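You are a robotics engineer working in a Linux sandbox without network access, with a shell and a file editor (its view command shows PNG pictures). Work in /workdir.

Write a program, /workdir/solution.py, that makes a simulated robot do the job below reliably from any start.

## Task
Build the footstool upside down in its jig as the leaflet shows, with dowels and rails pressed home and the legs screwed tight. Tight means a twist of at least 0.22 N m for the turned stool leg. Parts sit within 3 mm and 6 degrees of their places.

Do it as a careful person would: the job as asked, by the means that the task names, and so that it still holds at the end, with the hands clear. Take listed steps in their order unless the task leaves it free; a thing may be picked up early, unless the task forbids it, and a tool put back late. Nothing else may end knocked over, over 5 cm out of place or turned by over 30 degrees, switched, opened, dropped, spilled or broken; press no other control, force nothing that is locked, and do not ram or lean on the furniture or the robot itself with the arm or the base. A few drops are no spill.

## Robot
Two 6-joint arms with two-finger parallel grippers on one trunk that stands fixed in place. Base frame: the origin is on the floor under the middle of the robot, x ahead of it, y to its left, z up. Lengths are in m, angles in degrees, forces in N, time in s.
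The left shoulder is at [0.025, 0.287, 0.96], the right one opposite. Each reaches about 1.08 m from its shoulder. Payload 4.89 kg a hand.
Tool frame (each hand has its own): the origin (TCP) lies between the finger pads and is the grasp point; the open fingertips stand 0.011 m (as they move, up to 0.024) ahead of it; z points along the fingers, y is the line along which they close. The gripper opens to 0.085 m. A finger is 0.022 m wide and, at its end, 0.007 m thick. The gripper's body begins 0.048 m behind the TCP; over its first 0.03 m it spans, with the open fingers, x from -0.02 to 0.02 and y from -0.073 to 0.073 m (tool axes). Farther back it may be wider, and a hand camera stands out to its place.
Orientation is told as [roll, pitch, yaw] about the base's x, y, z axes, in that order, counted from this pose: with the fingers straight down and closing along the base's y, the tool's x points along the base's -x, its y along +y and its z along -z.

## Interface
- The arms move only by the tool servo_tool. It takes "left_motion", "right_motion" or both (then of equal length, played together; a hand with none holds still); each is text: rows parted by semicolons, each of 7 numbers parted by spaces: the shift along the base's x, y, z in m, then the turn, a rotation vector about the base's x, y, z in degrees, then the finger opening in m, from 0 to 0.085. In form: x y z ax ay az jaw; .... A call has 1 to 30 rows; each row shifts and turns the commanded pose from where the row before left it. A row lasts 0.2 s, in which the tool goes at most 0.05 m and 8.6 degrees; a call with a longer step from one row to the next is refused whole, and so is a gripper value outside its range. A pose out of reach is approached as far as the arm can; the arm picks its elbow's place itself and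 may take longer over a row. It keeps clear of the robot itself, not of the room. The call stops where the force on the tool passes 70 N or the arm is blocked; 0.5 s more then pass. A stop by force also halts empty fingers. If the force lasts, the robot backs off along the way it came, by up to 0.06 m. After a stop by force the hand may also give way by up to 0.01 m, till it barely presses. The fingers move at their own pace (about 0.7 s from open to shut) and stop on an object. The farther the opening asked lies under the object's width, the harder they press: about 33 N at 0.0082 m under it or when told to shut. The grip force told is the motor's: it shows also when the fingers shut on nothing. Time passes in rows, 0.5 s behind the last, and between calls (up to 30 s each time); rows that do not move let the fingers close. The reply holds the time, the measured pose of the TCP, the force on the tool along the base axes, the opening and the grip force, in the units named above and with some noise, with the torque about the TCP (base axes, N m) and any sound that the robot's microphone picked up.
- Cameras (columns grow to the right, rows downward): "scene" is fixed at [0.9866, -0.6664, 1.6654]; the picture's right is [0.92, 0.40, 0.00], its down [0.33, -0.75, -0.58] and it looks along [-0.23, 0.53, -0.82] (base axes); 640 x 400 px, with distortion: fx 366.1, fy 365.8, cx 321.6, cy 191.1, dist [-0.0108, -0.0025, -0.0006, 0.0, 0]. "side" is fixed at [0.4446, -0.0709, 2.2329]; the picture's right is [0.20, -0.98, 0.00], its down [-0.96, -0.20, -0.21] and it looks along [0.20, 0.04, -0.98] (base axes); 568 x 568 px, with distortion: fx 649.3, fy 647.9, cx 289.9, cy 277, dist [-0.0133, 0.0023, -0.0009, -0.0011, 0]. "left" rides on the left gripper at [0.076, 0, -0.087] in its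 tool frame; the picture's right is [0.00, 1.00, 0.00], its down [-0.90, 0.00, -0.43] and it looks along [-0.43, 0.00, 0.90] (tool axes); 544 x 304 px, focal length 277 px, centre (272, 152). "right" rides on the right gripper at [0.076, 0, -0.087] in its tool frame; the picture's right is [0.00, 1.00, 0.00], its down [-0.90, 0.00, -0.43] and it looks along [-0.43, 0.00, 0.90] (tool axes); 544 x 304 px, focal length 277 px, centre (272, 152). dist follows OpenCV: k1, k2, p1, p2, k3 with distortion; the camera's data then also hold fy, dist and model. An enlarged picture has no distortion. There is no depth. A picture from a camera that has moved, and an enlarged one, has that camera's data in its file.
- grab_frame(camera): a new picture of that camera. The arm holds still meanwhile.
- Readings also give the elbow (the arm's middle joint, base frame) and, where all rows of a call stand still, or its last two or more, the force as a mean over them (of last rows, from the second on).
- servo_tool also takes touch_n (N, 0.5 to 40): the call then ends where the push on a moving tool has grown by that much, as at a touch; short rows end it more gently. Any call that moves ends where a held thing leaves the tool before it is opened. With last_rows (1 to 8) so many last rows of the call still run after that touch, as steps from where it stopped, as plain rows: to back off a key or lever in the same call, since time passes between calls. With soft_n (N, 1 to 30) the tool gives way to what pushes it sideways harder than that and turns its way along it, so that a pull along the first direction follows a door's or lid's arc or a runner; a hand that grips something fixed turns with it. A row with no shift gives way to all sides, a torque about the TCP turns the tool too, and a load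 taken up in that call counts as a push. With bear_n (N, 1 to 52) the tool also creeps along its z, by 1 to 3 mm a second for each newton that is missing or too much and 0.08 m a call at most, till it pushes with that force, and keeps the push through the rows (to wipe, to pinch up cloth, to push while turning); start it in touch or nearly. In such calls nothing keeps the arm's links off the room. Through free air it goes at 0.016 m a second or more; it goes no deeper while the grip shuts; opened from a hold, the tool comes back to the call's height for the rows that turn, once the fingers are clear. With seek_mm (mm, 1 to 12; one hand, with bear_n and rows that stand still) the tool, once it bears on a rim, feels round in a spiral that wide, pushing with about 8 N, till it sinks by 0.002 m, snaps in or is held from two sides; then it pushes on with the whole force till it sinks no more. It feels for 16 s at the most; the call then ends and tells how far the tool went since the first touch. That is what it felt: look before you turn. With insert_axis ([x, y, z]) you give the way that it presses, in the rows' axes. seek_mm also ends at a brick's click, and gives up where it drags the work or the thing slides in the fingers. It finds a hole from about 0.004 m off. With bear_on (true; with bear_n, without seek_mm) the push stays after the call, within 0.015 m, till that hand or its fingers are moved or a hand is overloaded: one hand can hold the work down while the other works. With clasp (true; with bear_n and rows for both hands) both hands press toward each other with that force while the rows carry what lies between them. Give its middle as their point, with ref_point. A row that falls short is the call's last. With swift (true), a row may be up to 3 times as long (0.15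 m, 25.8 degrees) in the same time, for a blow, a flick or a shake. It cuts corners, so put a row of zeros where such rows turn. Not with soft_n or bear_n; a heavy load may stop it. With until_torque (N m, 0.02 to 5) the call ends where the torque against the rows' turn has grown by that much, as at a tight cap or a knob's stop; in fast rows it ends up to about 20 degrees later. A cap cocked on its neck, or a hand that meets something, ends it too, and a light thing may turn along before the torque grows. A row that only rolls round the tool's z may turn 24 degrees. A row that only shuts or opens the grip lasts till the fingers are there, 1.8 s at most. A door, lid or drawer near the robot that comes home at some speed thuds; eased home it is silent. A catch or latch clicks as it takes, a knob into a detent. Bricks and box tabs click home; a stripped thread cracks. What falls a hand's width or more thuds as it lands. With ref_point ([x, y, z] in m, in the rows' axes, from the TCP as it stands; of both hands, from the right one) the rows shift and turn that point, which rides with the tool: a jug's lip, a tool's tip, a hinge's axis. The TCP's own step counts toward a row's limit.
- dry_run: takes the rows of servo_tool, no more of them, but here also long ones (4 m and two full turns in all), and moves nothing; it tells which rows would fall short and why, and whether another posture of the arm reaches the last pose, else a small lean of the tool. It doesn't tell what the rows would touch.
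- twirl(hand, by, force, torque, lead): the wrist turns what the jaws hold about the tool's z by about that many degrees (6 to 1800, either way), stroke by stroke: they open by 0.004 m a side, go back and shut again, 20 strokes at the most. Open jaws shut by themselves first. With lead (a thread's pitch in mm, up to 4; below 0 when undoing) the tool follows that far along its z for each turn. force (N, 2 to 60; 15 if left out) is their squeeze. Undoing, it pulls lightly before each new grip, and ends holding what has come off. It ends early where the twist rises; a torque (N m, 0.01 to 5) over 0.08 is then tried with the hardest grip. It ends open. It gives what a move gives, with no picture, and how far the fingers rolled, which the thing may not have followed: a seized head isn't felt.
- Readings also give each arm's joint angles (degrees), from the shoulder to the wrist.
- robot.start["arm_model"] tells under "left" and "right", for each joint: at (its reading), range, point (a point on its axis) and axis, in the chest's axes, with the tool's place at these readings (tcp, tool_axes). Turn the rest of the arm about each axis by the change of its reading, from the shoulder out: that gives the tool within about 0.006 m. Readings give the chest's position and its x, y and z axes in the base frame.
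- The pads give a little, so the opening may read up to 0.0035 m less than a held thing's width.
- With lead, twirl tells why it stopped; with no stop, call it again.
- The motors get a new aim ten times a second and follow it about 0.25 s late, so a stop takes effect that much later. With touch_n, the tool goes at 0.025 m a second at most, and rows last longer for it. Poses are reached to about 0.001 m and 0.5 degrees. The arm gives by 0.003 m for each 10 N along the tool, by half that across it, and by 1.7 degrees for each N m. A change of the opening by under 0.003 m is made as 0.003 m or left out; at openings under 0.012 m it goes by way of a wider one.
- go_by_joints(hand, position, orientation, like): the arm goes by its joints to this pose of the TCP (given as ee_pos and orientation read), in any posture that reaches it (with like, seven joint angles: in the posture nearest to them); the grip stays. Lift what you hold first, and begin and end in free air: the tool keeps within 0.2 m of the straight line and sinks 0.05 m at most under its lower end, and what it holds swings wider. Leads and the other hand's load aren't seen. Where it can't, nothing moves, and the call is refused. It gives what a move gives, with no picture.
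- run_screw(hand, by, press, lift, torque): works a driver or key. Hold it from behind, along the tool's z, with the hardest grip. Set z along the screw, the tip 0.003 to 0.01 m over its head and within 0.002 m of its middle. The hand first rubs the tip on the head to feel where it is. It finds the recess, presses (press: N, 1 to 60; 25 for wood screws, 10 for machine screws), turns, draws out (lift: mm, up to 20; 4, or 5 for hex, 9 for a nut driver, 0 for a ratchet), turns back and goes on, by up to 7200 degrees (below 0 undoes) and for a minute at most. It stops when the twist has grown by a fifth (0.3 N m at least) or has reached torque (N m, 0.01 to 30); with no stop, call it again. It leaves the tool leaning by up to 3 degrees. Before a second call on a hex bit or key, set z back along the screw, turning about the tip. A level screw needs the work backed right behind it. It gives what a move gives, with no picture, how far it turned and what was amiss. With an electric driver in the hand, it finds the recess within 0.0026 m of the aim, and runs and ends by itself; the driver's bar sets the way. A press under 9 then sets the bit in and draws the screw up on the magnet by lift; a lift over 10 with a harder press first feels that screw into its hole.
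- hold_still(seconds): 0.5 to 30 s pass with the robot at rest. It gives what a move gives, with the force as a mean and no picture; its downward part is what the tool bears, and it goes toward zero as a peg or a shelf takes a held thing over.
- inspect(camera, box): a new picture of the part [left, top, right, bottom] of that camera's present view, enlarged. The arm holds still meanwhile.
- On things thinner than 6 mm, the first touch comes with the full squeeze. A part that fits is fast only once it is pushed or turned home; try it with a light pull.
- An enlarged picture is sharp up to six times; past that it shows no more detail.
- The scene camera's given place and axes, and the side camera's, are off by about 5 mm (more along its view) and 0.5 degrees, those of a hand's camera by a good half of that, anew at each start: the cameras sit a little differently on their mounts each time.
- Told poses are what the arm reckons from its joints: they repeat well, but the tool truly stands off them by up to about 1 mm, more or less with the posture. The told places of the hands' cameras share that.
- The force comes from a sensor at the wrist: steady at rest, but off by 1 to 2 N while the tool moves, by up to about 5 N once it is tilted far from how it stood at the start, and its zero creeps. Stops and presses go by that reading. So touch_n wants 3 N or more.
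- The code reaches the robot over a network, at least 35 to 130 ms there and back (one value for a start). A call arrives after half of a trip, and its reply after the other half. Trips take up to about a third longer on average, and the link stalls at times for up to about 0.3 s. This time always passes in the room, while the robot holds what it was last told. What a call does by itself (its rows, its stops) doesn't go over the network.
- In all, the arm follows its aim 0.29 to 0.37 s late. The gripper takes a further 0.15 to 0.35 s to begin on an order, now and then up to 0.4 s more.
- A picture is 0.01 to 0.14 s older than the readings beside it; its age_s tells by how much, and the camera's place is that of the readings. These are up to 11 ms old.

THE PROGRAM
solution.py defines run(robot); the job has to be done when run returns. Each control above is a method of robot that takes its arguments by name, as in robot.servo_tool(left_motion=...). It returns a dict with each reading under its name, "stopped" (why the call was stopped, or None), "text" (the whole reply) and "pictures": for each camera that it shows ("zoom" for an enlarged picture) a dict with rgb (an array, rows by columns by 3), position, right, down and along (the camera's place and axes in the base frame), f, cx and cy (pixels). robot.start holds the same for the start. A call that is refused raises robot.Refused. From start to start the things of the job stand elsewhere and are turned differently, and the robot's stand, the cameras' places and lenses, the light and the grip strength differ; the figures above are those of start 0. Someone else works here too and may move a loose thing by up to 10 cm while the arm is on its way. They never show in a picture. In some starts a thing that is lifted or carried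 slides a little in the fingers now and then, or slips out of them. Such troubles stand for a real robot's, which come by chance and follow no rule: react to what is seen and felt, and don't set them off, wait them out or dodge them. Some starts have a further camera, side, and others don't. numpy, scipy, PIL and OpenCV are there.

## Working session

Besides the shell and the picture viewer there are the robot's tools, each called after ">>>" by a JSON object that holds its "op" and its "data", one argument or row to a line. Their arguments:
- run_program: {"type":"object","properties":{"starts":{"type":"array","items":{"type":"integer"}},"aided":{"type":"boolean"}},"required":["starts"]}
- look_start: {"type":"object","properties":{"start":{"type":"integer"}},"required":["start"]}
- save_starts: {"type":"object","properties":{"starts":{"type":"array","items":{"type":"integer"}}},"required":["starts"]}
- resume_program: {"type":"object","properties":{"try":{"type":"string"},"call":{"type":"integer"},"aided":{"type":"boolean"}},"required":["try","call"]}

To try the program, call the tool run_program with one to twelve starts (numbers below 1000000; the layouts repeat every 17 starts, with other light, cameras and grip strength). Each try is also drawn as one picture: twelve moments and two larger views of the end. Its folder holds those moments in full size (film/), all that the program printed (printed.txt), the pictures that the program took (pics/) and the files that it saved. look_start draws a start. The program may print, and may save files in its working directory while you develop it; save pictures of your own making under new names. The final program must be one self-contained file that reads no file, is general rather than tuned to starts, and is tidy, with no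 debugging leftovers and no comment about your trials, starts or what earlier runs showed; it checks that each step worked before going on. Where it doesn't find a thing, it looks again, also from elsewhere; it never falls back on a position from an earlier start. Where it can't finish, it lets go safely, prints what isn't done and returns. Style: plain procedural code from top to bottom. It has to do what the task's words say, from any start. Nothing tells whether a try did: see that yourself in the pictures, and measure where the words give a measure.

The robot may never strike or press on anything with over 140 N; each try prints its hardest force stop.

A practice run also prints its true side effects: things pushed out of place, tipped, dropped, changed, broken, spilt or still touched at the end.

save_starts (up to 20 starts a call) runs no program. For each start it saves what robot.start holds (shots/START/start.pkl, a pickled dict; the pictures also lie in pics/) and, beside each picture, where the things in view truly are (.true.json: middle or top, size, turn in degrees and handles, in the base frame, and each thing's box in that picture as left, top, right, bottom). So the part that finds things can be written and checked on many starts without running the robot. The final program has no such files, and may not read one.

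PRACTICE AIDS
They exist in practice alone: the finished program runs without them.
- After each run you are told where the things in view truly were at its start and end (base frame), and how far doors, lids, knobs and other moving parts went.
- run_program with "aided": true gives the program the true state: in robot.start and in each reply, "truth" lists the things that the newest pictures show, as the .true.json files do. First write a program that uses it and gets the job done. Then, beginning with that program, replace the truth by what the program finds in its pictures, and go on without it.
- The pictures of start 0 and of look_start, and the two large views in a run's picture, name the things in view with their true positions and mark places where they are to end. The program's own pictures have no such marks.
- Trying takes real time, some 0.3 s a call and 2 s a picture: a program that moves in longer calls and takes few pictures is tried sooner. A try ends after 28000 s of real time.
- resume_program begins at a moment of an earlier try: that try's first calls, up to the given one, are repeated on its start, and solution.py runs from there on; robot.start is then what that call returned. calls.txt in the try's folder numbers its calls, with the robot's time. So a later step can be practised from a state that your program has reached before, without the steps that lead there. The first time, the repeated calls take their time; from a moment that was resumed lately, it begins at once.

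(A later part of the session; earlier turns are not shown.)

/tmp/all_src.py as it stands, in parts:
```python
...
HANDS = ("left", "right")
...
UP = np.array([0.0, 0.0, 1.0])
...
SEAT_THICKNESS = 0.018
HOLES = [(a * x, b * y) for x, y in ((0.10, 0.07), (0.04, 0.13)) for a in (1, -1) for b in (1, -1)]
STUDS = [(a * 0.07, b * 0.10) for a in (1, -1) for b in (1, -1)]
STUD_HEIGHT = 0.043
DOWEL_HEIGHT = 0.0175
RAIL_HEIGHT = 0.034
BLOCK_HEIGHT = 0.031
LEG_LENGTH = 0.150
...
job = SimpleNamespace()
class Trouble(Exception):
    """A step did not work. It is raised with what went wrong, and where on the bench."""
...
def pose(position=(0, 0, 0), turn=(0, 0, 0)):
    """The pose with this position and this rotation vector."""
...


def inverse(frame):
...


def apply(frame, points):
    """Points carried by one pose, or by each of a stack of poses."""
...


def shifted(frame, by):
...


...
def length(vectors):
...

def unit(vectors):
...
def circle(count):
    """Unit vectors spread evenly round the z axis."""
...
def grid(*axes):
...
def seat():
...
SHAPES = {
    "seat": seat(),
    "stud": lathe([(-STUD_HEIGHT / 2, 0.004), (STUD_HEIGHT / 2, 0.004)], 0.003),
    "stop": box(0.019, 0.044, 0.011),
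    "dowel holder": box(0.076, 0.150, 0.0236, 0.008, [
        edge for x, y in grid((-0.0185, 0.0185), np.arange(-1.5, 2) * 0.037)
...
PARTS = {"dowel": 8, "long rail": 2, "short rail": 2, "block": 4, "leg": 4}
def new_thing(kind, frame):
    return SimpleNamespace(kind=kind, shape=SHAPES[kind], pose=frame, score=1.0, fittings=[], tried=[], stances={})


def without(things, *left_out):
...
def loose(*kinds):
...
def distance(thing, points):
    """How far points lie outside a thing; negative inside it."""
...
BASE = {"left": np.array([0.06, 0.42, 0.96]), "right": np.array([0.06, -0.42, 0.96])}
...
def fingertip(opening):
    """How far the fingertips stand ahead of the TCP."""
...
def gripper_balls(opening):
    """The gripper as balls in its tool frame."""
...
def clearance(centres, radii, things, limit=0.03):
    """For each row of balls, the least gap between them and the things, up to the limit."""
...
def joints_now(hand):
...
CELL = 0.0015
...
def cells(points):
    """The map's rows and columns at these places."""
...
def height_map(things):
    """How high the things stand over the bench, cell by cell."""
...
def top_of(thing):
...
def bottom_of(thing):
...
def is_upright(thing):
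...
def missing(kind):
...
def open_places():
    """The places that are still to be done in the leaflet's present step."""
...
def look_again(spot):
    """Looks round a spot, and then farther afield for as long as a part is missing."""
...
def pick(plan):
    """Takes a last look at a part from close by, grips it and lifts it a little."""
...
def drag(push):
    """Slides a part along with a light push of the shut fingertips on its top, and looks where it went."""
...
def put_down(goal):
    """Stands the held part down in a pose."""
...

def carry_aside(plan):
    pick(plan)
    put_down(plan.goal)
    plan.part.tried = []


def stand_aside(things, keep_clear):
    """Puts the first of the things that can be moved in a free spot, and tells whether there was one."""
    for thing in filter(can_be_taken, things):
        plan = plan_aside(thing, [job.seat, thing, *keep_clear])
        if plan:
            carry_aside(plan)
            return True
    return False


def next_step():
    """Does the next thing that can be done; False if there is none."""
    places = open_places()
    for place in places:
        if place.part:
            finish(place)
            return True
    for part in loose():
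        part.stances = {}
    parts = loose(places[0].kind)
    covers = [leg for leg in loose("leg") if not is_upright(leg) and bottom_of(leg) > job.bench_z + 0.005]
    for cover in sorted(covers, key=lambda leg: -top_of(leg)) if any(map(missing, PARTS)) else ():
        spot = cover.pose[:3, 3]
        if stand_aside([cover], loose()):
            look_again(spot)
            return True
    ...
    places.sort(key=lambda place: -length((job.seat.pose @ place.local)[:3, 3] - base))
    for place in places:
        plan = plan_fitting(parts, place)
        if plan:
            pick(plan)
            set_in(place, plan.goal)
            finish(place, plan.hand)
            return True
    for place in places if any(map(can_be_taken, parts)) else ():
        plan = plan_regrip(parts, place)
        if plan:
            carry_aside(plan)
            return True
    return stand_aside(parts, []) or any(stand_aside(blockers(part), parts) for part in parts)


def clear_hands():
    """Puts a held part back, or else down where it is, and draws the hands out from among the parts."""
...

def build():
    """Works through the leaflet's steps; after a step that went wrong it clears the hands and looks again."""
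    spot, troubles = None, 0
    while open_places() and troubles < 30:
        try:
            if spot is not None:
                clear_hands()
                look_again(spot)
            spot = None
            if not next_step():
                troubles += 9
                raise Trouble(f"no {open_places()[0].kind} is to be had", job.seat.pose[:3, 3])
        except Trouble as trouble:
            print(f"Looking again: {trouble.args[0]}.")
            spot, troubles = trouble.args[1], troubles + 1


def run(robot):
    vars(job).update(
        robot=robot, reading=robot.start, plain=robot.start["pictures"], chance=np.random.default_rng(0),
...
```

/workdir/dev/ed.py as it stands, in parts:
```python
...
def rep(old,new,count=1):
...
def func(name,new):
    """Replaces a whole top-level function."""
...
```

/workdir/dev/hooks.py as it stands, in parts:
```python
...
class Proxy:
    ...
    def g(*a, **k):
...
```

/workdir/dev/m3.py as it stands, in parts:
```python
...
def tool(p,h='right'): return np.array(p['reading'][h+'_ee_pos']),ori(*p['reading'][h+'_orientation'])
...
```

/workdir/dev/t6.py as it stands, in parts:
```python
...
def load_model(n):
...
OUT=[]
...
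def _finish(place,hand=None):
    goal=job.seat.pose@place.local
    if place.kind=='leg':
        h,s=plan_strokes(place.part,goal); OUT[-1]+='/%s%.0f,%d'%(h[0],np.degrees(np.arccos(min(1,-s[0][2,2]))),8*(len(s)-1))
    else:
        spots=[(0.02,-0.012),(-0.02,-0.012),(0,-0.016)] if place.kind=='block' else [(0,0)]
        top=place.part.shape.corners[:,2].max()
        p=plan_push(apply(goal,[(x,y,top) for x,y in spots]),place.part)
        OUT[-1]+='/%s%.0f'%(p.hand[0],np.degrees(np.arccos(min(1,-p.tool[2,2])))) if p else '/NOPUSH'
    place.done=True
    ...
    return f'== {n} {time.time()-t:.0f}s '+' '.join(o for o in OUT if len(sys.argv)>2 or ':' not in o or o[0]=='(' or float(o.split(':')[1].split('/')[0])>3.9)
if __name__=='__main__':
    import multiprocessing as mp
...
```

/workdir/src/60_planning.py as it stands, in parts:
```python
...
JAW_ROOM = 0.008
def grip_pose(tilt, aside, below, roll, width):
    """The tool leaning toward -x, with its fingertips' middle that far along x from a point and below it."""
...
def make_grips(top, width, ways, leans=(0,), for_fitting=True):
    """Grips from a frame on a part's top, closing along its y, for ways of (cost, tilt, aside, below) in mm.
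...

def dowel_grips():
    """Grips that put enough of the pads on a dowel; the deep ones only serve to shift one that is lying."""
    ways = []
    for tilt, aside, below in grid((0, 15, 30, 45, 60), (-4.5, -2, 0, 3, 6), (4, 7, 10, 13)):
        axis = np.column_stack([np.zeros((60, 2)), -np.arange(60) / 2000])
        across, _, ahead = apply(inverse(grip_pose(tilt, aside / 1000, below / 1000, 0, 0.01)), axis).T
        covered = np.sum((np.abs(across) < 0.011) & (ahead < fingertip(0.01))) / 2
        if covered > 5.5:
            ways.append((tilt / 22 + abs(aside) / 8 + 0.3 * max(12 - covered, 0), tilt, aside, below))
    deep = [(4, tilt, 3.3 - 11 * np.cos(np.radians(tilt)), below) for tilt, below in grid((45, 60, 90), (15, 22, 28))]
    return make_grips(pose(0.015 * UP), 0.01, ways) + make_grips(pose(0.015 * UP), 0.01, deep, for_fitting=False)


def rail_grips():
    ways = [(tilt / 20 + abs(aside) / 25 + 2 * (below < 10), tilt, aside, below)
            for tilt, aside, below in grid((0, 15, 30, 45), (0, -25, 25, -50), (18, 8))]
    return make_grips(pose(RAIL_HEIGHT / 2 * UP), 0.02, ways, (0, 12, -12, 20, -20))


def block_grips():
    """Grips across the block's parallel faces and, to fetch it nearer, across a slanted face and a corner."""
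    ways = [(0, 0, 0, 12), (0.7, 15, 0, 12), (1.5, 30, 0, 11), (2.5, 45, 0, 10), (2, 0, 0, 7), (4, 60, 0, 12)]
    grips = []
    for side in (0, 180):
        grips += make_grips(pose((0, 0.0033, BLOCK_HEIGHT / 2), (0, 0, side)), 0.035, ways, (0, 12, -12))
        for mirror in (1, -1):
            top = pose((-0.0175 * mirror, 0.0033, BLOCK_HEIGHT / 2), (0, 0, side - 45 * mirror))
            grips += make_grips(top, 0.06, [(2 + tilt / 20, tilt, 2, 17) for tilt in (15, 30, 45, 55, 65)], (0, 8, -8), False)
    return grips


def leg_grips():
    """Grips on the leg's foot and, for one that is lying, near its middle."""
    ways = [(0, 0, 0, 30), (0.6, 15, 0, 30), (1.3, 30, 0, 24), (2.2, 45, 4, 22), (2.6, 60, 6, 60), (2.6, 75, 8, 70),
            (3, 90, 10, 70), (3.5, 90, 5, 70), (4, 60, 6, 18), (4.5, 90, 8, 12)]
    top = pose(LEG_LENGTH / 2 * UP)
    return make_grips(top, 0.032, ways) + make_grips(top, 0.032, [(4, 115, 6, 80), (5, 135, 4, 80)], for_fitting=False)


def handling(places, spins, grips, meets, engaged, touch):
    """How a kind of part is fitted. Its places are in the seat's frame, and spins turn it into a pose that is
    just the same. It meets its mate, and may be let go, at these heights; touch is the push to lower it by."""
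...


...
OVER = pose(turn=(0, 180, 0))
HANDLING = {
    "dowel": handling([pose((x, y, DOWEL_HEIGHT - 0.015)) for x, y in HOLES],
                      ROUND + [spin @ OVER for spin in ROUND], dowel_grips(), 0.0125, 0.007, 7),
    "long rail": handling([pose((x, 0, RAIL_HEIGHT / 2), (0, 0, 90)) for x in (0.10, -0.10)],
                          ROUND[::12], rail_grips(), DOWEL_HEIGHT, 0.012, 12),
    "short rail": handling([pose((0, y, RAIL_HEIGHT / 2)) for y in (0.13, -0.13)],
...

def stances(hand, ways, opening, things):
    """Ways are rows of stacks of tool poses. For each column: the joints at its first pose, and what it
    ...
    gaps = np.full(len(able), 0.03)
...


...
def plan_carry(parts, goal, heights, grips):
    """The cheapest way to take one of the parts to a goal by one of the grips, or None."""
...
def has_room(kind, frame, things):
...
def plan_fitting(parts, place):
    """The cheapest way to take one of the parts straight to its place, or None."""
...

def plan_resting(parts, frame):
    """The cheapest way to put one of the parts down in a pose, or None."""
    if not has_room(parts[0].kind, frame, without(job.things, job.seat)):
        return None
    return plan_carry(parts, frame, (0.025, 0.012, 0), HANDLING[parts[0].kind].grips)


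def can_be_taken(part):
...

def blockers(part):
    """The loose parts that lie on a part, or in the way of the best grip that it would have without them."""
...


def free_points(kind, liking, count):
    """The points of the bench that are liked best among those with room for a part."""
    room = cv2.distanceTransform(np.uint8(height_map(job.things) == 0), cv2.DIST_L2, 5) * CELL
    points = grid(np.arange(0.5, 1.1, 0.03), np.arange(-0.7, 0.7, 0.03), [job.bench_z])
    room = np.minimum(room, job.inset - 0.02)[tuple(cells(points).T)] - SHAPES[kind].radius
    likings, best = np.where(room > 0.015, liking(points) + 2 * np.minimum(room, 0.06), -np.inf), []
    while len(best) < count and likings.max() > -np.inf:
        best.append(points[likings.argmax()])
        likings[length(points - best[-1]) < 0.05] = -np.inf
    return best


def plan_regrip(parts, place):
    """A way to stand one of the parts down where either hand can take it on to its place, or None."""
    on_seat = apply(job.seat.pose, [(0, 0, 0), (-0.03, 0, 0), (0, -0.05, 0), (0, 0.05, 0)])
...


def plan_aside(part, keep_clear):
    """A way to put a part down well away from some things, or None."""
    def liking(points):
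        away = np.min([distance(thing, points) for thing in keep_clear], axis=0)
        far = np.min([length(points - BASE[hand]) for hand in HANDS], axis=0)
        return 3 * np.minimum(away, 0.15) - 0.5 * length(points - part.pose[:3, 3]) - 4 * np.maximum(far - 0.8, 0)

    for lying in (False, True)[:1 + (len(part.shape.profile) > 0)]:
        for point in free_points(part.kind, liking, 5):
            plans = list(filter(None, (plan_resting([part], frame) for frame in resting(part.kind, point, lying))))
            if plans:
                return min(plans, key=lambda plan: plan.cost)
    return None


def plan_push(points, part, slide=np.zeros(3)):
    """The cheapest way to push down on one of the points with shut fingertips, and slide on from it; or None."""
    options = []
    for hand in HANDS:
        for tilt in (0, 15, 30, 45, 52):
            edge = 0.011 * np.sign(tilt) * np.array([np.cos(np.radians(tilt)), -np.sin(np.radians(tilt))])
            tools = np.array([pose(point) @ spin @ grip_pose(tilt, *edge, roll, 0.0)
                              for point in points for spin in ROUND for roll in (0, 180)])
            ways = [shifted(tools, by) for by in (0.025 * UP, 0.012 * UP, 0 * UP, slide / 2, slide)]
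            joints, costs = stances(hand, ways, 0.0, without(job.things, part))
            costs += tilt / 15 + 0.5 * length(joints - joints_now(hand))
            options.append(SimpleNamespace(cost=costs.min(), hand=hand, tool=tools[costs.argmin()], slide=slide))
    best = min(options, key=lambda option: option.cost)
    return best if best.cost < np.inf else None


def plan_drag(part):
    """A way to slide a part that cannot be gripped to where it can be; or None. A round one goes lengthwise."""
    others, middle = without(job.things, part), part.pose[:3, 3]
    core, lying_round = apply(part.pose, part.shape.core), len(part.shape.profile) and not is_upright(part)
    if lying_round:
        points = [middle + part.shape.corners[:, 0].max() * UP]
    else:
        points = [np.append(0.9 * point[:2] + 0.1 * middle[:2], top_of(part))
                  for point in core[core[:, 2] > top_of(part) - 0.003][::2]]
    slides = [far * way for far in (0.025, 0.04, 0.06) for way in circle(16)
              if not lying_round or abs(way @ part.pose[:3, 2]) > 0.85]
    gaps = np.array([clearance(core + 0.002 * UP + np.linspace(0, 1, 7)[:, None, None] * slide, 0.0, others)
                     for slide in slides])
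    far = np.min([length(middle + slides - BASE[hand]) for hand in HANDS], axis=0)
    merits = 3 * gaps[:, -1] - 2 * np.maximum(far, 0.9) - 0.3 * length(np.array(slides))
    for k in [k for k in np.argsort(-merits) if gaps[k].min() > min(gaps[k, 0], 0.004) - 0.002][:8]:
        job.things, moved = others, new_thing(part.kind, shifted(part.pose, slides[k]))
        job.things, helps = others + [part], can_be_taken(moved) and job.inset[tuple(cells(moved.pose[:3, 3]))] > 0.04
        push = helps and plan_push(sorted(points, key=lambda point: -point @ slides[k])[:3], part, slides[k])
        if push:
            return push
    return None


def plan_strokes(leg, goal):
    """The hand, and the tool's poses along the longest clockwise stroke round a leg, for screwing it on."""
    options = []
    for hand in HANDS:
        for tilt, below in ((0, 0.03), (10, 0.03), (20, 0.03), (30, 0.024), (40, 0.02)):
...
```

```bash
cd /workdir; cp -r src /tmp/src_016b
cd dev; cat > /tmp/e1.py <<'E'
from ed import *
func('dowel_grips','''
def dowel_grips():
    """Grips that put enough of the pads on a dowel. The deep ones, and those end to end, only serve to shift it."""
    ways = []
    for tilt, aside, below in grid((0, 15, 30, 45, 60), (-8, -4.5, -2, 0, 3, 6, 8), (4, 7, 10, 13)):
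        axis = np.column_stack([np.zeros((60, 2)), -np.arange(60) / 2000])
        across, _, ahead = apply(inverse(grip_pose(tilt, aside / 1000, below / 1000, 0, 0.01)), axis).T
        covered = np.sum((np.abs(across) < 0.011) & (ahead < fingertip(0.01))) / 2
        if covered > 5.5 and (abs(aside) < 8 or tilt < 20):
            ways.append((tilt / 22 + abs(aside) / 8 + (abs(aside) > 7) + 0.3 * max(12 - covered, 0), tilt, aside, below))
    deep = [(4 + below / 30, tilt, 3.3 - 11 * np.cos(np.radians(tilt)), below)
            for tilt, below in [*grid((45, 60, 90), (15, 22, 28)), (90, 34)]]
    endwise = [(6 + abs(aside) / 8, 0, aside, below) for aside, below in grid((0, 7.5, -7.5), (8.5, 7))]
    return (make_grips(pose(0.015 * UP), 0.01, ways) + make_grips(pose(0.015 * UP), 0.01, deep, for_fitting=False)
            + make_grips(pose(turn=(90, 0, 0)) @ pose(0.005 * UP), 0.03, endwise, for_fitting=False))
''')
func('rail_grips','''
def rail_grips(size):
    """Grips from the rail's top and, to stand one on end that has fallen over, from its other faces."""
    places = (0, -25, 25, -50, *(size / 2 - 20) * np.array([1, -1]))
    ways = [(tilt / 20 + abs(aside) / 25 + 2 * (below < 10), tilt, aside, below)
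            for tilt, aside, below in grid((0, 15, 30, 45), places, (18, 8))]
    grips = make_grips(pose(RAIL_HEIGHT / 2 * UP), 0.02, ways, (0, 12, -12, 20, -20))
    ways = [(3 + abs(tilt - 40) / 20 + abs(aside) / 25, tilt, aside, 18 - 11 * np.sin(np.radians(tilt)))
            for tilt, aside in grid((0, 15, 30, 45), places)]
    for turn, depth, width in ((90, 0.02, RAIL_HEIGHT), (-90, 0.02, RAIL_HEIGHT), (180, RAIL_HEIGHT, 0.02)):
        grips += make_grips(pose(turn=(turn, 0, 0)) @ pose(depth / 2 * UP), width, ways, for_fitting=False)
    return grips
''')
func('block_grips','''
def block_grips():
    """Grips across the block's parallel sides; to fetch it nearer, across a slanted side and a corner; and to tip
    one over that stands on a side, across its flat faces."""
    ways = [(0, 0, 0, 12), (0.7, 15, 0, 12), (1.5, 30, 0, 11), (2.5, 45, 0, 10), (2, 0, 0, 7), (4, 60, 0, 12)]
    slanted = [(2 + tilt / 20, tilt, 2, 17) for tilt in (0, 15, 30, 45, 55, 65)]
    grips = []
    for side in (0, 180):
        grips += make_grips(pose((0, 0.0033, BLOCK_HEIGHT / 2), (0, 0, side)), 0.035, ways, (0, 12, -12))
        for mirror in (1, -1):
            top = pose((-0.0175 * mirror, 0.0033, BLOCK_HEIGHT / 2), (0, 0, side - 45 * mirror))
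            grips += make_grips(top, 0.06, slanted, (0, 8, -8), for_fitting=False)
    ways = [(4 + (below < 0), tilt, 0, below) for tilt, below in grid(range(0, 181, 15), (3, -6))]
    return grips + make_grips(pose(turn=(-90, 0, 0)), BLOCK_HEIGHT, ways, for_fitting=False)
''')
func('leg_grips','''
def leg_grips():
    """Grips on the leg's foot and, for one that is lying, all along it."""
    ways = [(0, 0, 0, 30), (0.6, 15, 0, 30), (1.3, 30, 0, 24), (2.2, 45, 4, 22), (2.6, 60, 6, 60), (2.6, 75, 8, 70),
            (3, 90, 10, 70), (3.5, 90, 5, 70), (4, 60, 6, 18), (4.5, 90, 8, 12), (3.5, 75, 6, 40), (4.5, 90, 4, 40)]
    others = [(4, 115, 6, 80), (5, 135, 4, 80), (5, 90, 6, 105), (6, 90, 6, 138), (6, 115, 4, 135), (6, 90, 3, 15)]
    top = pose(LEG_LENGTH / 2 * UP)
    return make_grips(top, 0.032, ways) + make_grips(top, 0.032, others, for_fitting=False)
''')
func('handling','''
def handling(kind, places, spins, grips, other_rest, meets, engaged, touch):
    """How a kind of part is fitted. Its places are in the seat's frame, and spins turn it into a pose that is
    just the same. Where it cannot be stood upright, it is put down in its other rest. It meets its mate, and
    may be let go, at these heights; touch is the push to lower it by."""
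    def is_clear(grip):
        balls = gripper_balls(grip.width + JAW_ROOM)
        return np.min(distance(new_thing(kind, inverse(grip.pose)), balls[:, :3]) - balls[:, 3]) > 0.001

    return SimpleNamespace(places=places, spins=np.array(spins), other_rest=pose(turn=other_rest), meets=meets,
                           grips=sorted(filter(is_clear, grips), key=lambda grip: grip.cost),
                           engaged=engaged, touch=touch)
''')
s=open('../src/60_planning.py').read()
i=s.index('HANDLING = {'); j=s.index('def stances')
s=s[:i]+'''HANDLING = {kind: handling(kind, *rules) for kind, rules in {
    "dowel": ([pose((x, y, DOWEL_HEIGHT - 0.015)) for x, y in HOLES],
              ROUND + [spin @ OVER for spin in ROUND], dowel_grips(), (0, 90, 0), 0.0125, 0.007, 7),
    "long rail": ([pose((x, 0, RAIL_HEIGHT / 2), (0, 0, 90)) for x in (0.10, -0.10)],
                  ROUND[::12], rail_grips(280), (0, 90, 0), DOWEL_HEIGHT, 0.012, 12),
    "short rail": ([pose((0, y, RAIL_HEIGHT / 2)) for y in (0.13, -0.13)],
                   ROUND[::12], rail_grips(179), (0, 90, 0), RAIL_HEIGHT, 0.012, 12),
    "block": ([pose((x, y, BLOCK_HEIGHT / 2), (0, 0, np.degrees(np.arctan2(-np.sign(x), np.sign(y)))))
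               for x, y in STUDS], [np.eye(4), OVER], block_grips(), (13.7, -37.6, 0), STUD_HEIGHT, 0.024, 8),
    "leg": ([pose((x, y, BLOCK_HEIGHT + LEG_LENGTH / 2)) for x, y in STUDS],
            ROUND, leg_grips(), (0, 91, 0), STUD_HEIGHT - BLOCK_HEIGHT, 0.008, 8),
}.items()}


'''+s[j:]
open('../src/60_planning.py','w').write(s)
func('resting','''
def resting(kind, point, upright):
    """The poses in which a part can be put down on a point: upright, or else lying, on end or about to tip over."""
    turns = ROUND[:1] if upright and len(SHAPES[kind].profile) else ROUND[::2]
    turns = turns if upright else turns @ HANDLING[kind].other_rest
    frames = [shifted(turn, point - bottom_of(new_thing(kind, turn)) * UP) for turn in turns]
    return [frame for frame in frames if has_room(kind, frame, without(job.things, job.seat))
            and job.inset[tuple(cells(apply(frame, SHAPES[kind].corners)).T)].min() > 0.02]
''')
func('plan_resting','''
def plan_resting(parts, frame):
    """The cheapest way to put one of the parts down in a pose, or None."""
    return plan_carry(parts, frame, (0.025, 0.012, 0), HANDLING[parts[0].kind].grips)
''')
func('blockers','''
def holds_without(gone, test, part):
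    """Whether a part would pass a test if some things were gone."""
    things = job.things
    job.things, copy = without(things, part, *gone), new_thing(part.kind, part.pose)
    passed = bool(test(copy))
    job.things = things
    return passed


def blockers(part, test):
    """A few loose parts without which a part would pass a test; none if that does not help."""
    gone = sorted(without(loose(), part), key=lambda other: -distance(other, part.pose[:3, 3]))
    if not holds_without(gone, test, part):
        return []
    for other in list(gone):
        if holds_without(without(gone, other), test, part):
            gone = without(gone, other)
    return gone
''')
func('free_points','''
def free_points(kind, liking, count):
    """The points of the bench that are liked best among those with room for a part."""
    room = cv2.distanceTransform(np.uint8(height_map(job.things) == 0), cv2.DIST_L2, 5) * CELL
    points = grid(np.arange(0.5, 1.1, 0.03), np.arange(-0.7, 0.7, 0.03), [job.bench_z])
    room = np.minimum(room, job.inset - 0.03)[tuple(cells(points).T)]
    far = np.min([length(points - BASE[hand]) for hand in HANDS], axis=0)
    likings = liking(points) + 2 * np.minimum(room, SHAPES[kind].radius + 0.06) - 4 * np.maximum(far - 0.8, 0)
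    likings[room < min(SHAPES[kind].radius + 0.015, 0.05)], best = -np.inf, []
    while len(best) < count and likings.max() > -np.inf:
        best.append(points[likings.argmax()])
        likings[length(points - best[-1]) < 0.06] = -np.inf
    return best
''')
func('plan_regrip','''
def plan_regrip(parts, places):
    """A way to put one of the parts down where either hand can take it on to one of the places, or None."""
    kind = parts[0].kind
    on_seat = apply(job.seat.pose, [(0, 0, 0), (-0.03, 0, 0), (0, -0.05, 0), (0, 0.05, 0)])
    on_bench = free_points(kind, lambda points: -length(points - on_seat[1] + (0.2, 0, 0)), 8)
    rests = [(point, True) for point in (*on_seat, *on_bench)] + [(point, False) for point in on_bench if kind != "block"]
    for point, upright in rests:
        options = []
        for frame in resting(kind, point, upright):
            plan, standing = plan_resting(parts, frame), [new_thing(kind, frame)]
            onward = plan and next(filter(None, (plan_fitting(standing, place) for place in places)), None)
            if onward:
                options.append((plan.cost + onward.cost, plan))
        if options:
            return min(options, key=lambda pair: pair[0])[1]
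    return None
''')
func('plan_aside','''
def plan_aside(part, keep_clear):
    """A way to put a part down well away from some things and from the arms' way to them, or None."""
    def liking(points):
        spots = [thing.pose[:3, 3] for thing in keep_clear]
        ways = np.vstack([np.linspace(spot, min(BASE.values(), key=lambda base: length(base - spot)), 12)[:5]
                          for spot in spots])
        away = np.min([distance(thing, points) for thing in keep_clear], axis=0)
        away = np.minimum(away, length(points[:, None, :2] - ways[:, :2]).min(axis=1))
        return 3 * np.minimum(away, 0.18) - 0.5 * length(points - part.pose[:3, 3])

    for upright in (True, False):
        for point in free_points(part.kind, liking, 8):
            plans = list(filter(None, (plan_resting([part], frame) for frame in resting(part.kind, point, upright))))
            if plans:
                return min(plans, key=lambda plan: plan.cost)
    return None
''')
func('plan_push','''
def plan_push(points, part, slide=np.zeros(3)):
    """The cheapest way to push down on one of the points with shut fingertips, and slide on from it; or None."""
    options = []
    for hand in HANDS:
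        for tilt, aside in ((0, 0), (0, 0.008), (15, 0.011), (30, 0.011), (45, 0.011), (52, 0.011)):
            edge = aside * np.array([np.cos(np.radians(tilt)), -np.sin(np.radians(tilt))])
            tools = np.array([pose(point) @ spin @ grip_pose(tilt, *edge, roll, 0.0)
                              for point in points for spin in ROUND for roll in (0, 180)])
            ways = [shifted(tools, by) for by in (0.025 * UP, 0.012 * UP, 0 * UP, slide / 2, slide)]
            joints, costs = stances(hand, ways, 0.0, without(job.things, part))
            costs += tilt / 15 + 2 * (tilt == 0 and aside > 0) + 0.5 * length(joints - joints_now(hand))
            options.append(SimpleNamespace(cost=costs.min(), hand=hand, tool=tools[costs.argmin()], slide=slide))
    best = min(options, key=lambda option: option.cost)
    return best if best.cost < np.inf else None
''')
func('plan_drag','''
def plan_drag(part):
    """A way to slide a part that cannot be gripped toward where it can be; or None. A round one that lies can
    only be rolled a short way at a time."""
    others, middle, axis = without(job.things, part), part.pose[:3, 3], part.pose[:3, 2]
    core, rolls = apply(part.pose, part.shape.core), len(part.shape.profile) and abs(axis[2]) < 0.7
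    if rolls:
        points = [middle + height * axis + radius * UP for height, radius, _, _ in part.shape.profile[4:-4:3]]
        ways = apply(pose(turn=(0, 0, np.degrees(np.arctan2(axis[1], axis[0])))), circle(4))
    else:
        points = [np.append(0.9 * point[:2] + 0.1 * middle[:2], point[2] + 0.002)
                  for point in core[core[:, 2] > top_of(part) - 0.005][::2]]
        ways = circle(16)
    slides = np.array([far * way for far in (0.025, 0.04, 0.06) for way in ways])
    gaps = np.array([clearance(core + 0.002 * UP + np.linspace(0, 1, 7)[:, None, None] * slide, 0.0, others)
                     for slide in slides])
    far = np.min([length(middle + slides - BASE[hand]) for hand in HANDS], axis=0)
    merits = 3 * gaps[:, -1] - 2 * np.maximum(far, 0.9) - 0.3 * length(slides)
    for k in [k for k in np.argsort(-merits) if gaps[k].min() > min(gaps[k, 0], 0.004) - 0.002][:8]:
        moved, slide = new_thing(part.kind, shifted(part.pose, slides[k])), slides[k]
        if job.inset[tuple(cells(moved.pose[:3, 3]))] > 0.04 and holds_without([part], can_be_taken, moved):
            slide = 0.016 * unit(slide) if rolls and abs(unit(slide) @ axis) < 0.5 else slide
            by_lead = sorted(points, key=lambda point: length(point - middle - 0.02 * unit(slide)))
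            push = plan_push(by_lead[:3], part, slide) or plan_push(by_lead, part, slide)
            if push:
                return push
    return None
''')
func('carry_aside','''
def carry_aside(plan):
    pick(plan)
    put_down(plan.goal)
    plan.part.tried, plan.part.shifts = [], plan.part.shifts + 1
    if plan.part.kind == "block" and not is_upright(plan.part):
        job.things = without(job.things, plan.part)
        look_again(plan.goal[:3, 3])
''')
rep('''    return SimpleNamespace(kind=kind, shape=SHAPES[kind], pose=frame, score=1.0, fittings=[], tried=[], stances={})''',
'''    return SimpleNamespace(kind=kind, shape=SHAPES[kind], pose=frame, score=1.0, fittings=[], tried=[], shifts=0,
                           stances={})''')
func('stand_aside','''
def stand_aside(things, keep_clear):
    """Puts the first of the things that can be moved in a free spot, and tells whether there was one."""
    for thing in things:
        plan = thing.shifts < 4 and can_be_taken(thing) and plan_aside(thing, [job.seat, thing, *keep_clear])
        if plan:
            carry_aside(plan)
            return True
    return False


def work_free(parts):
    """Makes one of the parts easier to get at: moves what is in the way, or slides it out. False if it cannot."""
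    in_the_way = [blockers(part, can_be_taken) for part in parts]
    if any(stand_aside(things, parts) for things in sorted(in_the_way, key=len)):
        return True
    for part in parts:
        push = part.shifts < 6 and not can_be_taken(part) and plan_drag(part)
        if push:
            part.shifts += 1
            drag(push)
            return True
    in_the_way = sum(in_the_way + [blockers(part, plan_drag) for part in parts], [])
    return any(stand_aside([thing] + blockers(thing, can_be_taken), parts) for thing in in_the_way)
''')
rep('''    for place in places if any(map(can_be_taken, parts)) else ():
        plan = plan_regrip(parts, place)
        if plan:
            carry_aside(plan)
            return True
    return stand_aside(parts, []) or any(stand_aside(blockers(part), parts) for part in parts)
''','''    plan = any(map(can_be_taken, parts)) and plan_regrip(parts, places)
    if plan:
        carry_aside(plan)
        return True
    near_seat = [part for part in without(loose(), *parts) if distance(job.seat, part.pose[:3, 3]) < 0.1]
    return stand_aside(parts, []) or work_free(parts) or stand_aside(near_seat, parts)
''')
func('build','''
def build():
    """Works through the leaflet's steps; after a step that went wrong it clears the hands and looks again."""
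    spot, stuck = None, 0
    for _ in range(4 * len(job.places)):
        if stuck > 3 or not open_places():
            return
        try:
            if spot is not None:
                clear_hands()
                look_again(spot)
            spot, kind = None, open_places()[0].kind
            stuck = 0 if next_step() else stuck + 1
            if stuck:
                raise Trouble(f"no {kind} is to be had", (loose(kind) + [job.seat])[0].pose[:3, 3])
        except Trouble as trouble:
            print(f"Looking again: {trouble.args[0]}.")
            spot = trouble.args[1]
''')
E
python /tmp/e1.py; cd ..; export OMP_NUM_THREADS=1 OPENBLAS_NUM_THREADS=1
python - <<'E'
import sys; sys.path.insert(0,'dev')
from lib import *
for k,h in HANDLING.items(): print(k,len(h.grips),sum(g.for_fitting for g in h.grips))
print(len(dowel_grips()),len(rail_grips(280)),len(block_grips()),len(leg_grips()))
E
python dev/t6.py "range(17)"
```

```text
dowel 166 148
long rail 320 320
short rail 320 320
block 192 72
leg 24 20
== 0 13s 
== 1 12s bR15~12:6.7/r15
== 2 16s sL15~20:8.4/l0 bL15:5.9/l0
== 3 14s dR0:4.1/l0 bR15:4.0/l0 bR45~12:12.4/l0 (lR90:7.8 to 0.71,-0.16)
== 4 16s dR0:6.4/r0 dR60:6.5/l0 lL45:5.3/l30 (bR0:1.9 to 0.84,0.00)
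== 5 15s (lR60:3.7 to 1.07,-0.46) lR75:5.4/l0,224
== 6 15s 
== 7 14s dR30:4.6/l0 dR0:6.0/l0 STUCK block
== 8 13s dR0:4.6/r0 sL0~20:7.5/l0 (bR30!:6.3 to 0.79,0.10)
== 9 17s dR15:7.9/r0
== 10 18s lL30:4.0/r15
== 11 13s dR60:11.3/l0 (lR30:1.7 to 1.04,-0.52) bL0~12:4.9/l0
== 12 12s lL30:4.1/r15 bR30:6.0/l0 bR0~12:5.5/r15
== 13 11s 
== 14 14s dR15:7.1/r0 STUCK dowel
== 15 19s dR0:4.2/l0 dR15:5.7/r0 (lR30:2.0 to 0.71,-0.22) (lR60:3.9 to 0.80,0.35) (bR30~8!:9.1 to 0.79,0.05)
== 16 19s dL30:4.3/l0 dR15:4.5/r0 (dL60!:11.4 to 0.80,0.50 lying) dL60:11.0/r0 lL45:5.3/r30Traceback (most recent call last):
  File "/tmp/e1.py", line 1, in <module>
    from ed import *
ModuleNotFoundError: No module named 'ed'
Traceback (most recent call last):
  File "<stdin>", line 4, in <module>
TypeError: rail_grips() takes 0 positional arguments but 1 was given
```

```bash
cd /workdir/dev; PYTHONPATH=. python /tmp/e1.py; cd ..; export OMP_NUM_THREADS=1 OPENBLAS_NUM_THREADS=1
python - <<'E'
import sys,time; sys.path.insert(0,'dev')
t=time.time()
from lib import *
print(time.time()-t)
for k,h in HANDLING.items(): print(k,len(h.grips),sum(g.for_fitting for g in h.grips))
print(len(dowel_grips()),len(rail_grips(280)),len(block_grips()),len(leg_grips()))
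E
time python dev/t6.py "range(17)"
```

```text
0.44987034797668457
dowel 204 172
long rail 585 450
short rail 611 470
block 268 72
leg 36 24
204 624 268 36
== 0 14s 
== 1 13s bR15~12:6.7/r15
== 2 17s sL15~20:8.4/l0 bL15:5.9/l0
== 3 19s dR0:4.1/l0 bR15:4.0/l0 bR45~12:12.4/l0 (lR90:6.9 to 0.71,-0.13 lying)
== 4 18s dR0:5.7/r0 dR60:6.5/l0 lL45:5.3/l30 (bR0:1.9 to 0.84,0.00)
== 5 16s (lR60:3.8 to 0.74,-0.52) lR75:5.4/l0,224
== 6 16s 
== 7 23s dR30:4.6/l0 dR0:6.0/l0 (lR0:0.2 to 0.74,-0.13) (DRAG block [-0.055 -0.023  0.   ]) (bR45!:8.5 to 0.79,0.15)
== 8 14s dR0:4.6/r0 sL0~20:7.5/l0 (bR30!:6.3 to 0.79,0.10)
== 9 18s dR15:7.5/r0
== 10 17s lL30:4.0/r15
== 11 14s dR60:11.3/l0 (lR15:1.1 to 0.68,-0.55) bL0~12:4.9/l0
== 12 12s lL30:4.1/r15 bR30:6.0/l0 bR0~12:5.5/r15
== 13 11s 
== 14 17s dR0:5.6/r0 dR0:6.9/l0 lR45:4.4/r0,224
== 15 21s dR0:4.2/l0 dR15:5.7/r0 (lR60:5.0 to 0.80,0.38) (lR30:1.9 to 0.80,-0.52) (bR30~8!:9.1 to 0.79,0.05)
== 16 32s dL30:4.3/l0 dR15:4.5/r0 (dL60!:12.1 to 0.71,0.20 lying) dR15:7.6/r0 lL45:5.3/r30
real	2m44.243s
user	5m3.593s
sys	0m0.702s
```

```bash
cd /workdir; cat > dev/t9.py <<'E'
"""Monte Carlo of the planner on fallen parts."""
import sys; sys.path.insert(0,'dev')
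from t6 import *
import t6
FALLEN={"dowel":[(0,90,0)],"leg":[(0,91,0)],"long rail":[(90,0,0),(90,0,0),(180,0,0),(0,0,0)],"block":[(90,0,0),(-90,0,0),(-84.9,35.2,35.2),(0,0,0)]}
FALLEN["short rail"]=FALLEN["long rail"]
def _look(spot):
    if job.cur.part.kind=='block' and not any(t is job.cur.part for t in job.things):
        job.things.append(new_thing('block',pose((*job.cur.part.pose[:2,3],job.bench_z+0.0155),(0,0,job.rng.uniform(-180,180)))))
lib.look_again=_look
def case(seed,kind):
    rng=np.random.default_rng(seed); n=seed%17
    V,job.D=load_model(n); job.rng=rng
    if missing('block'): t6._look(None)
    order=list(PARTS); k=order.index(kind); ps=[p for p in job.places if p.kind==kind]
    left=rng.permutation(len(ps))[:rng.integers(1,3)]
    for p in job.places:
        if order.index(p.kind)<k or p.kind==kind and not any(p is ps[i] for i in left):
            p.part=loose(p.kind)[rng.integers(len(loose(p.kind)))]; p.part.pose=job.seat.pose@p.local; p.done=True
    part=loose(kind)[0]; others=without(job.things,part); start=part.pose[:3,3]
    r=rng.integers(len(FALLEN[kind]))
    for _ in range(300):
        xy=start+(job.seat.pose[:3,3]-start)*rng.uniform(0,1.2)+rng.normal(0,0.06,3)
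        f=pose(turn=(0,0,rng.uniform(-180,180)))@pose(turn=FALLEN[kind][r]); t=new_thing(kind,f)
        ground=job.bench_z+(SEAT_THICKNESS if distance(job.seat,np.array([*xy[:2],job.bench_z+0.01]))<-0.005 else 0)
        t.pose=shifted(f,(*xy[:2],ground-bottom_of(t)))
        def gap(P):
            q=new_thing(kind,shifted(P,0.0005*UP)); 
            return min(clearance(apply(q.pose,q.shape.core)[None],0.0,others)[0]-0.002,min(distance(q,apply(o.pose,o.shape.core)).min()-0.002 for o in others if o.kind in('stud','dowel','peg')))
        if gap(t.pose)>-0.0003 and job.inset[tuple(cells(t.pose[:3,3]))]>0.05: break
    else: return None
    wall=False
    if kind in('dowel','leg') and rng.random()<0.7:
        d=unit(np.cross(t.pose[:3,2],UP))*rng.choice([-1,1])*0.001
        for s in range(60):
            if gap(shifted(t.pose,d))<-0.0003: wall=True; break
            t.pose=shifted(t.pose,d)
    part.pose=t.pose
    return part,f"{kind} seed {seed} L{n} rest {r} {'wall' if wall else ''} {'seat' if ground>job.bench_z else ''} {np.round(t.pose[:2,3],2)}"
def trial(a):
    c=case(*a)
    if c is None: return 'skip'
    part,text=c; OUT.clear(); t=time.time(); kind=a[1]
    for _ in range(14):
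        if not open_places() or open_places()[0].kind!=kind: break
        try:
            if not next_step(): OUT.append('STUCK'); break
        except Trouble as e: OUT.append('TROUBLE '+e.args[0]); break
    else: OUT.append('LOOP')
    return f'{text} {time.time()-t:.0f}s: '+' '.join(OUT)
def _drag(push):
    part=min(loose(),key=lambda p:distance(p,push.tool[:3,3]+push.tool[:3,2]*0.024)); rolled=abs(length(push.slide)-0.016)<1e-6
    part.pose=shifted(part.pose,push.slide/(2 if rolled else 1)); OUT.append('(DRAG %s%s)'%(part.kind,' roll'*rolled))
lib.drag=_drag
if __name__=='__main__':
    import multiprocessing as mp
    cv2.setNumThreads(1)
    with mp.Pool(2) as p:
        for r in p.imap(trial,[(s,k) for k in sys.argv[1].split(',') for s in eval(sys.argv[2])]): print(r,flush=True)
E
export OMP_NUM_THREADS=1 OPENBLAS_NUM_THREADS=1; time timeout 570 python dev/t9.py "long rail,short rail,block" "range(14)" | cut -c1-220
```

```text
long rail seed 0 L0 rest 3  seat [0.87 0.03] 24s: lL0:0.9/l0 (lL0:1.7 to 0.83,0.44) lL15:3.0/l15
long rail seed 1 L1 rest 1   [0.8  0.47] 9s: lL15:2.9/l15 (lL90!:7.1 to 0.68,0.23 lying) lL15:2.5/l0
long rail seed 2 L2 rest 3   [0.82 0.42] 0s: lL15:2.8/l15
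long rail seed 3 L3 rest 1   [0.8  0.64] 9s: (lL90!:6.8 to 0.68,0.65 lying) lL15:2.3/l0
long rail seed 4 L4 rest 2  seat [ 0.93 -0.01] 24s: lL0:1.1/l0 (lL150!:5.3 to 0.83,0.47 lying) lL30:5.9/l30
long rail seed 5 L5 rest 0  seat [0.7  0.07] 41s: lL15:2.2/l15 (lL90!:6.8 to 0.80,0.50 lying) lL45:4.0/l0
long rail seed 6 L6 rest 3  seat [0.76 0.25] 17s: (lL0:1.2 to 0.80,0.62) lL0:0.9/l0 lL0:0.9/l0
long rail seed 7 L7 rest 1  seat [0.79 0.22] 14s: lL0:0.9/l0 (lL90!:7.0 to 0.77,0.59 lying) lL15:2.0/l0
long rail seed 8 L8 rest 0   [0.84 0.3 ] 11s: (lL90!:7.2 to 0.68,0.32 lying) lR15:2.2/l0
long rail seed 9 L9 rest 2  seat [0.81 0.08] 21s: (lL150!:5.2 to 0.68,0.47 lying) lL15:2.3/l0 lR15:2.6/l0
long rail seed 10 L10 rest 2   [0.84 0.38] 7s: lL30:4.0/r15 (lL135!:4.9 to 0.68,0.17 lying) lL15:2.2/l0
long rail seed 11 L11 rest 1   [0.84 0.49] 9s: (lL90!:6.9 to 0.71,0.35 lying) lL0:1.3/l0
long rail seed 12 L12 rest 1   [0.75 0.33] 8s: (lL90!:7.0 to 0.68,0.17 lying) lL15:2.2/l0
long rail seed 13 L13 rest 0  seat [0.7  0.12] 36s: lL0:1.4/l0 (lL90!:6.8 to 0.77,0.56 lying) lL30:3.2/l0
short rail seed 0 L0 rest 2   [0.91 0.22] 14s: sL15:2.2/r0 (sL135!:4.9 to 0.71,0.26 lying) sL15:2.2/l0
short rail seed 1 L1 rest 3  seat [0.83 0.02] 0s: sR0:1.1/r0 sL0:0.6/l0
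short rail seed 2 L2 rest 2   [ 0.94 -0.1 ] 16s: (sR150!:8.6 to 0.77,0.32 lying) sL15:2.4/l0
short rail seed 3 L3 rest 1   [0.72 0.44] 20s: (sL90!:6.7 to 0.77,0.62 lying) sL30:3.0/l0
short rail seed 4 L4 rest 1  seat [0.83 0.07] 57s: sL15:2.8/r0 (sL90!:6.9 to 0.83,0.38 lying) sL15:2.4/l0
short rail seed 5 L5 rest 1  seat [0.79 0.14] 60s: sL0:1.2/r0 (sL90!:6.8 to 0.77,0.41 lying) sL0:1.2/l0
short rail seed 6 L6 rest 0   [0.67 0.37] 21s: sL0:0.8/r0 (sL90!:6.9 to 0.77,0.59 lying) sL15:2.5/l0
short rail seed 7 L7 rest 1   [0.73 0.35] 17s: sL0:0.7/l0 (sL90!:9.1 to 0.74,0.50 lying) sL0:1.2/l0
short rail seed 8 L8 rest 1   [1.13 0.13] 15s: (bL0:1.0 to 0.74,0.44) STUCK
short rail seed 9 L9 rest 3  seat [0.78 0.11] 1s: sL15:3.5/r0 sL0:0.7/l0
short rail seed 10 L10 rest 0   [0.95 0.13] 19s: sL15:2.7/r0 (sL90!:7.3 to 0.74,0.26 lying) sL15:2.7/l0
short rail seed 11 L11 rest 3   [0.73 0.27] 0s: sL15:2.2/r0
short rail seed 12 L12 rest 0   [0.7  0.42] 18s: (sL90!:6.8 to 0.74,0.23 lying) sL30:3.0/r0
short rail seed 13 L13 rest 3  seat [0.78 0.13] 26s: sL0:0.8/r0 (sL0:1.0 to 0.77,0.44) sL0:0.9/l0
block seed 0 L0 rest 2   [ 0.82 -0.23] 4s: (bR65~8!:14.6 to 0.79,0.05) bR0:1.3/l15multiprocessing.pool.RemoteTraceback: 
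"""
Traceback (most recent call last):
  File "/workdir/dev/t9.py", line 47, in trial
    if not next_step(): OUT.append('STUCK'); break
           ~~~~~~~~~^^
  File "/tmp/all_src.py", line 1845, in next_step
    return stand_aside(parts, []) or work_free(parts) or stand_aside(near_seat, parts)
                                     ~~~~~~~~~^^^^^^^
  File "/tmp/all_src.py", line 1807, in work_free
    drag(push)
    ~~~~^^^^^^
  File "/workdir/dev/t9.py", line 53, in _drag
    part.pose=shifted(part.pose,push.slide/(2 if rolled else 1)); OUT.append('(DRAG %s%s)'%(part.kind,' roll'*rolled))
                                                                                                      ~~~~~~~^~~~~~~
TypeError: can't multiply sequence by non-int of type 'numpy.bool'
"""

The above exception was the direct cause of the following exception:

Traceback (most recent call last):
  File "/workdir/dev/t9.py", line 59, in <module>
    for r in p.imap(trial,[(s,k) for k in sys.argv[1].split(',') for s in eval(sys.argv[2])]): print(r,flush=True)
             ~~~~~~^^^^^^^^^^^^^^^^^^^^^^^^^^^^^^^^^^^^^^^^^^^^^^^^^^^^^^^^^^^^^^^^^^^^^^^^^^
TypeError: can't multiply sequence by non-int of type 'numpy.bool'

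real	4m38.721s
user	9m13.207s
sys	0m0.894s
```

```bash
cd /workdir/dev; PYTHONPATH=. python - <<'E'
from ed import *
rep('''    slanted = [(2 + tilt / 20, tilt, 2, 17) for tilt in (0, 15, 30, 45, 55, 65)]''','''    slanted = [(2 + tilt / 20, tilt, 12 - 11 * np.cos(np.radians(tilt)), 17) for tilt in (0, 15, 30, 45, 55, 65)]''')
E
cd ..; sed -i "s/' roll'\*rolled/' roll'*int(rolled)/" dev/t9.py
export OMP_NUM_THREADS=1 OPENBLAS_NUM_THREADS=1; time timeout 570 python dev/t9.py "block,leg" "range(24)" | cut -c1-220
```

```text
block seed 0 L0 rest 2   [ 0.82 -0.23] 17s: (bR90!:5.6 to 0.77,-0.52 lying) bR0:1.3/l15
block seed 1 L1 rest 2   [ 0.99 -0.09] 5s: STUCK
block seed 2 L2 rest 2   [ 0.73 -0.22] 16s: (bR90!:5.8 to 0.68,-0.52 lying) bR0:1.3/r15
block seed 3 L3 rest 2   [ 0.69 -0.06] 18s: (bR90!:6.3 to 0.83,-0.40 lying) bR0:1.2/l0
block seed 4 L4 rest 2   [ 0.7  -0.28] 21s: bR15:3.1/r15 (bR90!:5.5 to 0.71,-0.49 lying) (bR0:1.4 to 0.84,0.00) bL15:2.5/l0
block seed 5 L5 rest 0   [ 0.74 -0.18] 18s: (lR60:4.3 to 0.68,-0.52) bR0:2.1/r0 (bR90!:6.3 to 0.80,-0.49 lying) bR0:1.8/r15
block seed 6 L6 rest 2   [ 0.66 -0.13] 20s: (bR90!:6.6 to 0.68,-0.37 lying) (bR15:2.2 to 0.79,0.15) bL0:1.6/l0
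block seed 7 L7 rest 3  seat [0.75 0.17] 5s: bL0:1.2/l0 (bR15:2.1 to 0.79,0.15) bL0:1.7/l0
block seed 8 L8 rest 1   [ 0.76 -0.11] 24s: (bR0!:5.4 to 0.79,0.10) bL0:3.3/r0 (bL90!:9.4 to 0.77,0.44 lying) bL0:1.4/r15
block seed 9 L9 rest 0   [ 0.9  -0.44] 16s: (bR90!:6.4 to 0.80,-0.22 lying) bR0:1.7/r15
block seed 10 L10 rest 0   [ 0.63 -0.17] 18s: (bR90!:6.1 to 0.71,-0.37 lying) bR0:1.4/l0
block seed 11 L11 rest 3   [ 0.66 -0.24] 1s: bR0:1.1/l15
block seed 12 L12 rest 0   [ 0.71 -0.24] 16s: bR0:1.4/r0 (bR90!:7.4 to 0.71,-0.58 lying) bR0:1.8/l15
block seed 13 L13 rest 0   [ 0.75 -0.11] 16s: bR15:3.4/r15 (bR90!:6.3 to 0.83,-0.43 lying) bR0:3.2/l15
block seed 14 L14 rest 3  seat [0.77 0.04] 0s: bL0:1.3/l0
block seed 15 L15 rest 1   [ 0.78 -0.19] 20s: bL0:1.4/l0 (bR90!:5.9 to 0.77,-0.49 lying) (bR0:1.4 to 0.79,0.05) bR0:1.1/l0
block seed 16 L16 rest 3  seat [ 0.88 -0.04] 3s: (bR0:2.1 to 0.84,0.00) bR15:3.2/r0
block seed 17 L0 rest 0   [ 0.73 -0.28] 18s: (bR90!:6.2 to 0.71,-0.52 lying) (bR0:1.2 to 0.79,-0.00) bL0:1.2/l0
block seed 18 L1 rest 1   [ 0.72 -0.29] 18s: (bR90!:6.6 to 0.68,-0.52 lying) (bR0:1.1 to 0.79,0.00) bL0:1.1/l0
block seed 19 L2 rest 1  seat [0.82 0.05] 14s: (bL90!:9.5 to 0.80,0.35 lying) bL0:1.7/r15
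block seed 20 L3 rest 3   [ 1.01 -0.14] 3s: bL0:2.0/l0 (bR30!:5.8 to 0.79,0.15) bL0:1.7/l0
block seed 21 L4 rest 0   [ 0.78 -0.34] 20s: bR15:3.3/r0 (bR90!:6.2 to 0.71,-0.55 lying) (bR0:1.9 to 0.84,0.00) bL15:2.5/l0
block seed 22 L5 rest 0   [ 0.65 -0.22] 18s: (bR90!:6.0 to 0.71,-0.49 lying) bR0:1.8/r0
block seed 23 L6 rest 2   [ 0.78 -0.08] 17s: (bR90!:5.9 to 0.77,-0.37 lying) bR15:3.3/l0
leg seed 0 L0 rest 0   [ 1.03 -0.18] 3s: (lR115!:6.4 to 0.74,0.29 lying) lL30:3.6/l0,224
leg seed 1 L1 rest 0   [ 0.65 -0.3 ] 0s: lR30:3.3/l0,224
leg seed 2 L2 rest 0  seat [ 0.8  -0.02] 0s: lL90:8.0/r0,224
leg seed 3 L3 rest 0   [ 0.74 -0.17] 0s: lR75:4.5/l0,224
leg seed 4 L4 rest 0   [ 0.78 -0.22] 1s: lR30:3.4/l20,136 lR75:4.4/r0,224
leg seed 5 L5 rest 0  seat [0.78 0.04] 1s: lL45:3.7/r20,160 lR75:4.5/l0,224
leg seed 6 L6 rest 0   [ 1.   -0.31] 7s: (lR90:5.3 to 0.71,-0.13 lying) lL15:2.8/l0,224
leg seed 7 L7 rest 0   [ 0.79 -0.13] 1s: lL30:1.8/l0,224 lR75:4.4/l0,224
leg seed 8 L8 rest 0   [ 0.76 -0.17] 1s: lR15:1.2/l20,136 lR60:4.5/l0,224
leg seed 9 L9 rest 0   [ 0.82 -0.1 ] 1s: lR75:4.6/r0,224
leg seed 10 L10 rest 0  seat [ 0.74 -0.07] 0s: lR75:5.3/l0,224
leg seed 11 L11 rest 0 wall  [ 1.05 -0.16] 1s: (DRAG leg roll) lR75:8.6/l0,224
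leg seed 12 L12 rest 0 wall seat [ 0.82 -0.01] 1s: lR0:0.4/r0,224 lR75:4.6/l0,224
leg seed 13 L13 rest 0  seat [0.76 0.07] 1s: lR30:1.7/l0,224 lL75:4.6/r0,224
leg seed 14 L14 rest 0  seat [0.8  0.06] 0s: lL75:7.9/l0,224
leg seed 15 L15 rest 0   [ 1.03 -0.31] 3s: lR30:1.8/l0,224 (lR135!:8.7 to 0.74,0.35 lying) lL75:4.4/l0,224
leg seed 16 L16 rest 0   [ 0.82 -0.33] 0s: lR75:4.7/r20,136
leg seed 17 L0 rest 0   [ 0.74 -0.27] 1s: lL75:5.8/l0,224
leg seed 18 L1 rest 0 wall  [ 0.95 -0.51] 1s: (lR75:8.5 to 0.79,0.00) lL0:0.7/l0,224
leg seed 19 L2 rest 0   [ 0.81 -0.26] 0s: lR75:4.5/r0,224
leg seed 20 L3 rest 0   [ 0.74 -0.1 ] 0s: lL0:0.2/l0,224 lR75:5.2/l20,160
leg seed 21 L4 rest 0 wall  [ 0.88 -0.22] 0s: lR30:2.2/l20,136 lR75:6.2/r20,136
leg seed 22 L5 rest 0  seat [0.82 0.03] 22s: (lL90:5.1 to 0.80,0.38) lL15:1.3/r20,160
leg seed 23 L6 rest 0   [ 0.81 -0.09] 0s: lR60:4.4/l0,224
real	3m39.403s
user	6m54.014s
sys	0m1.051s
```

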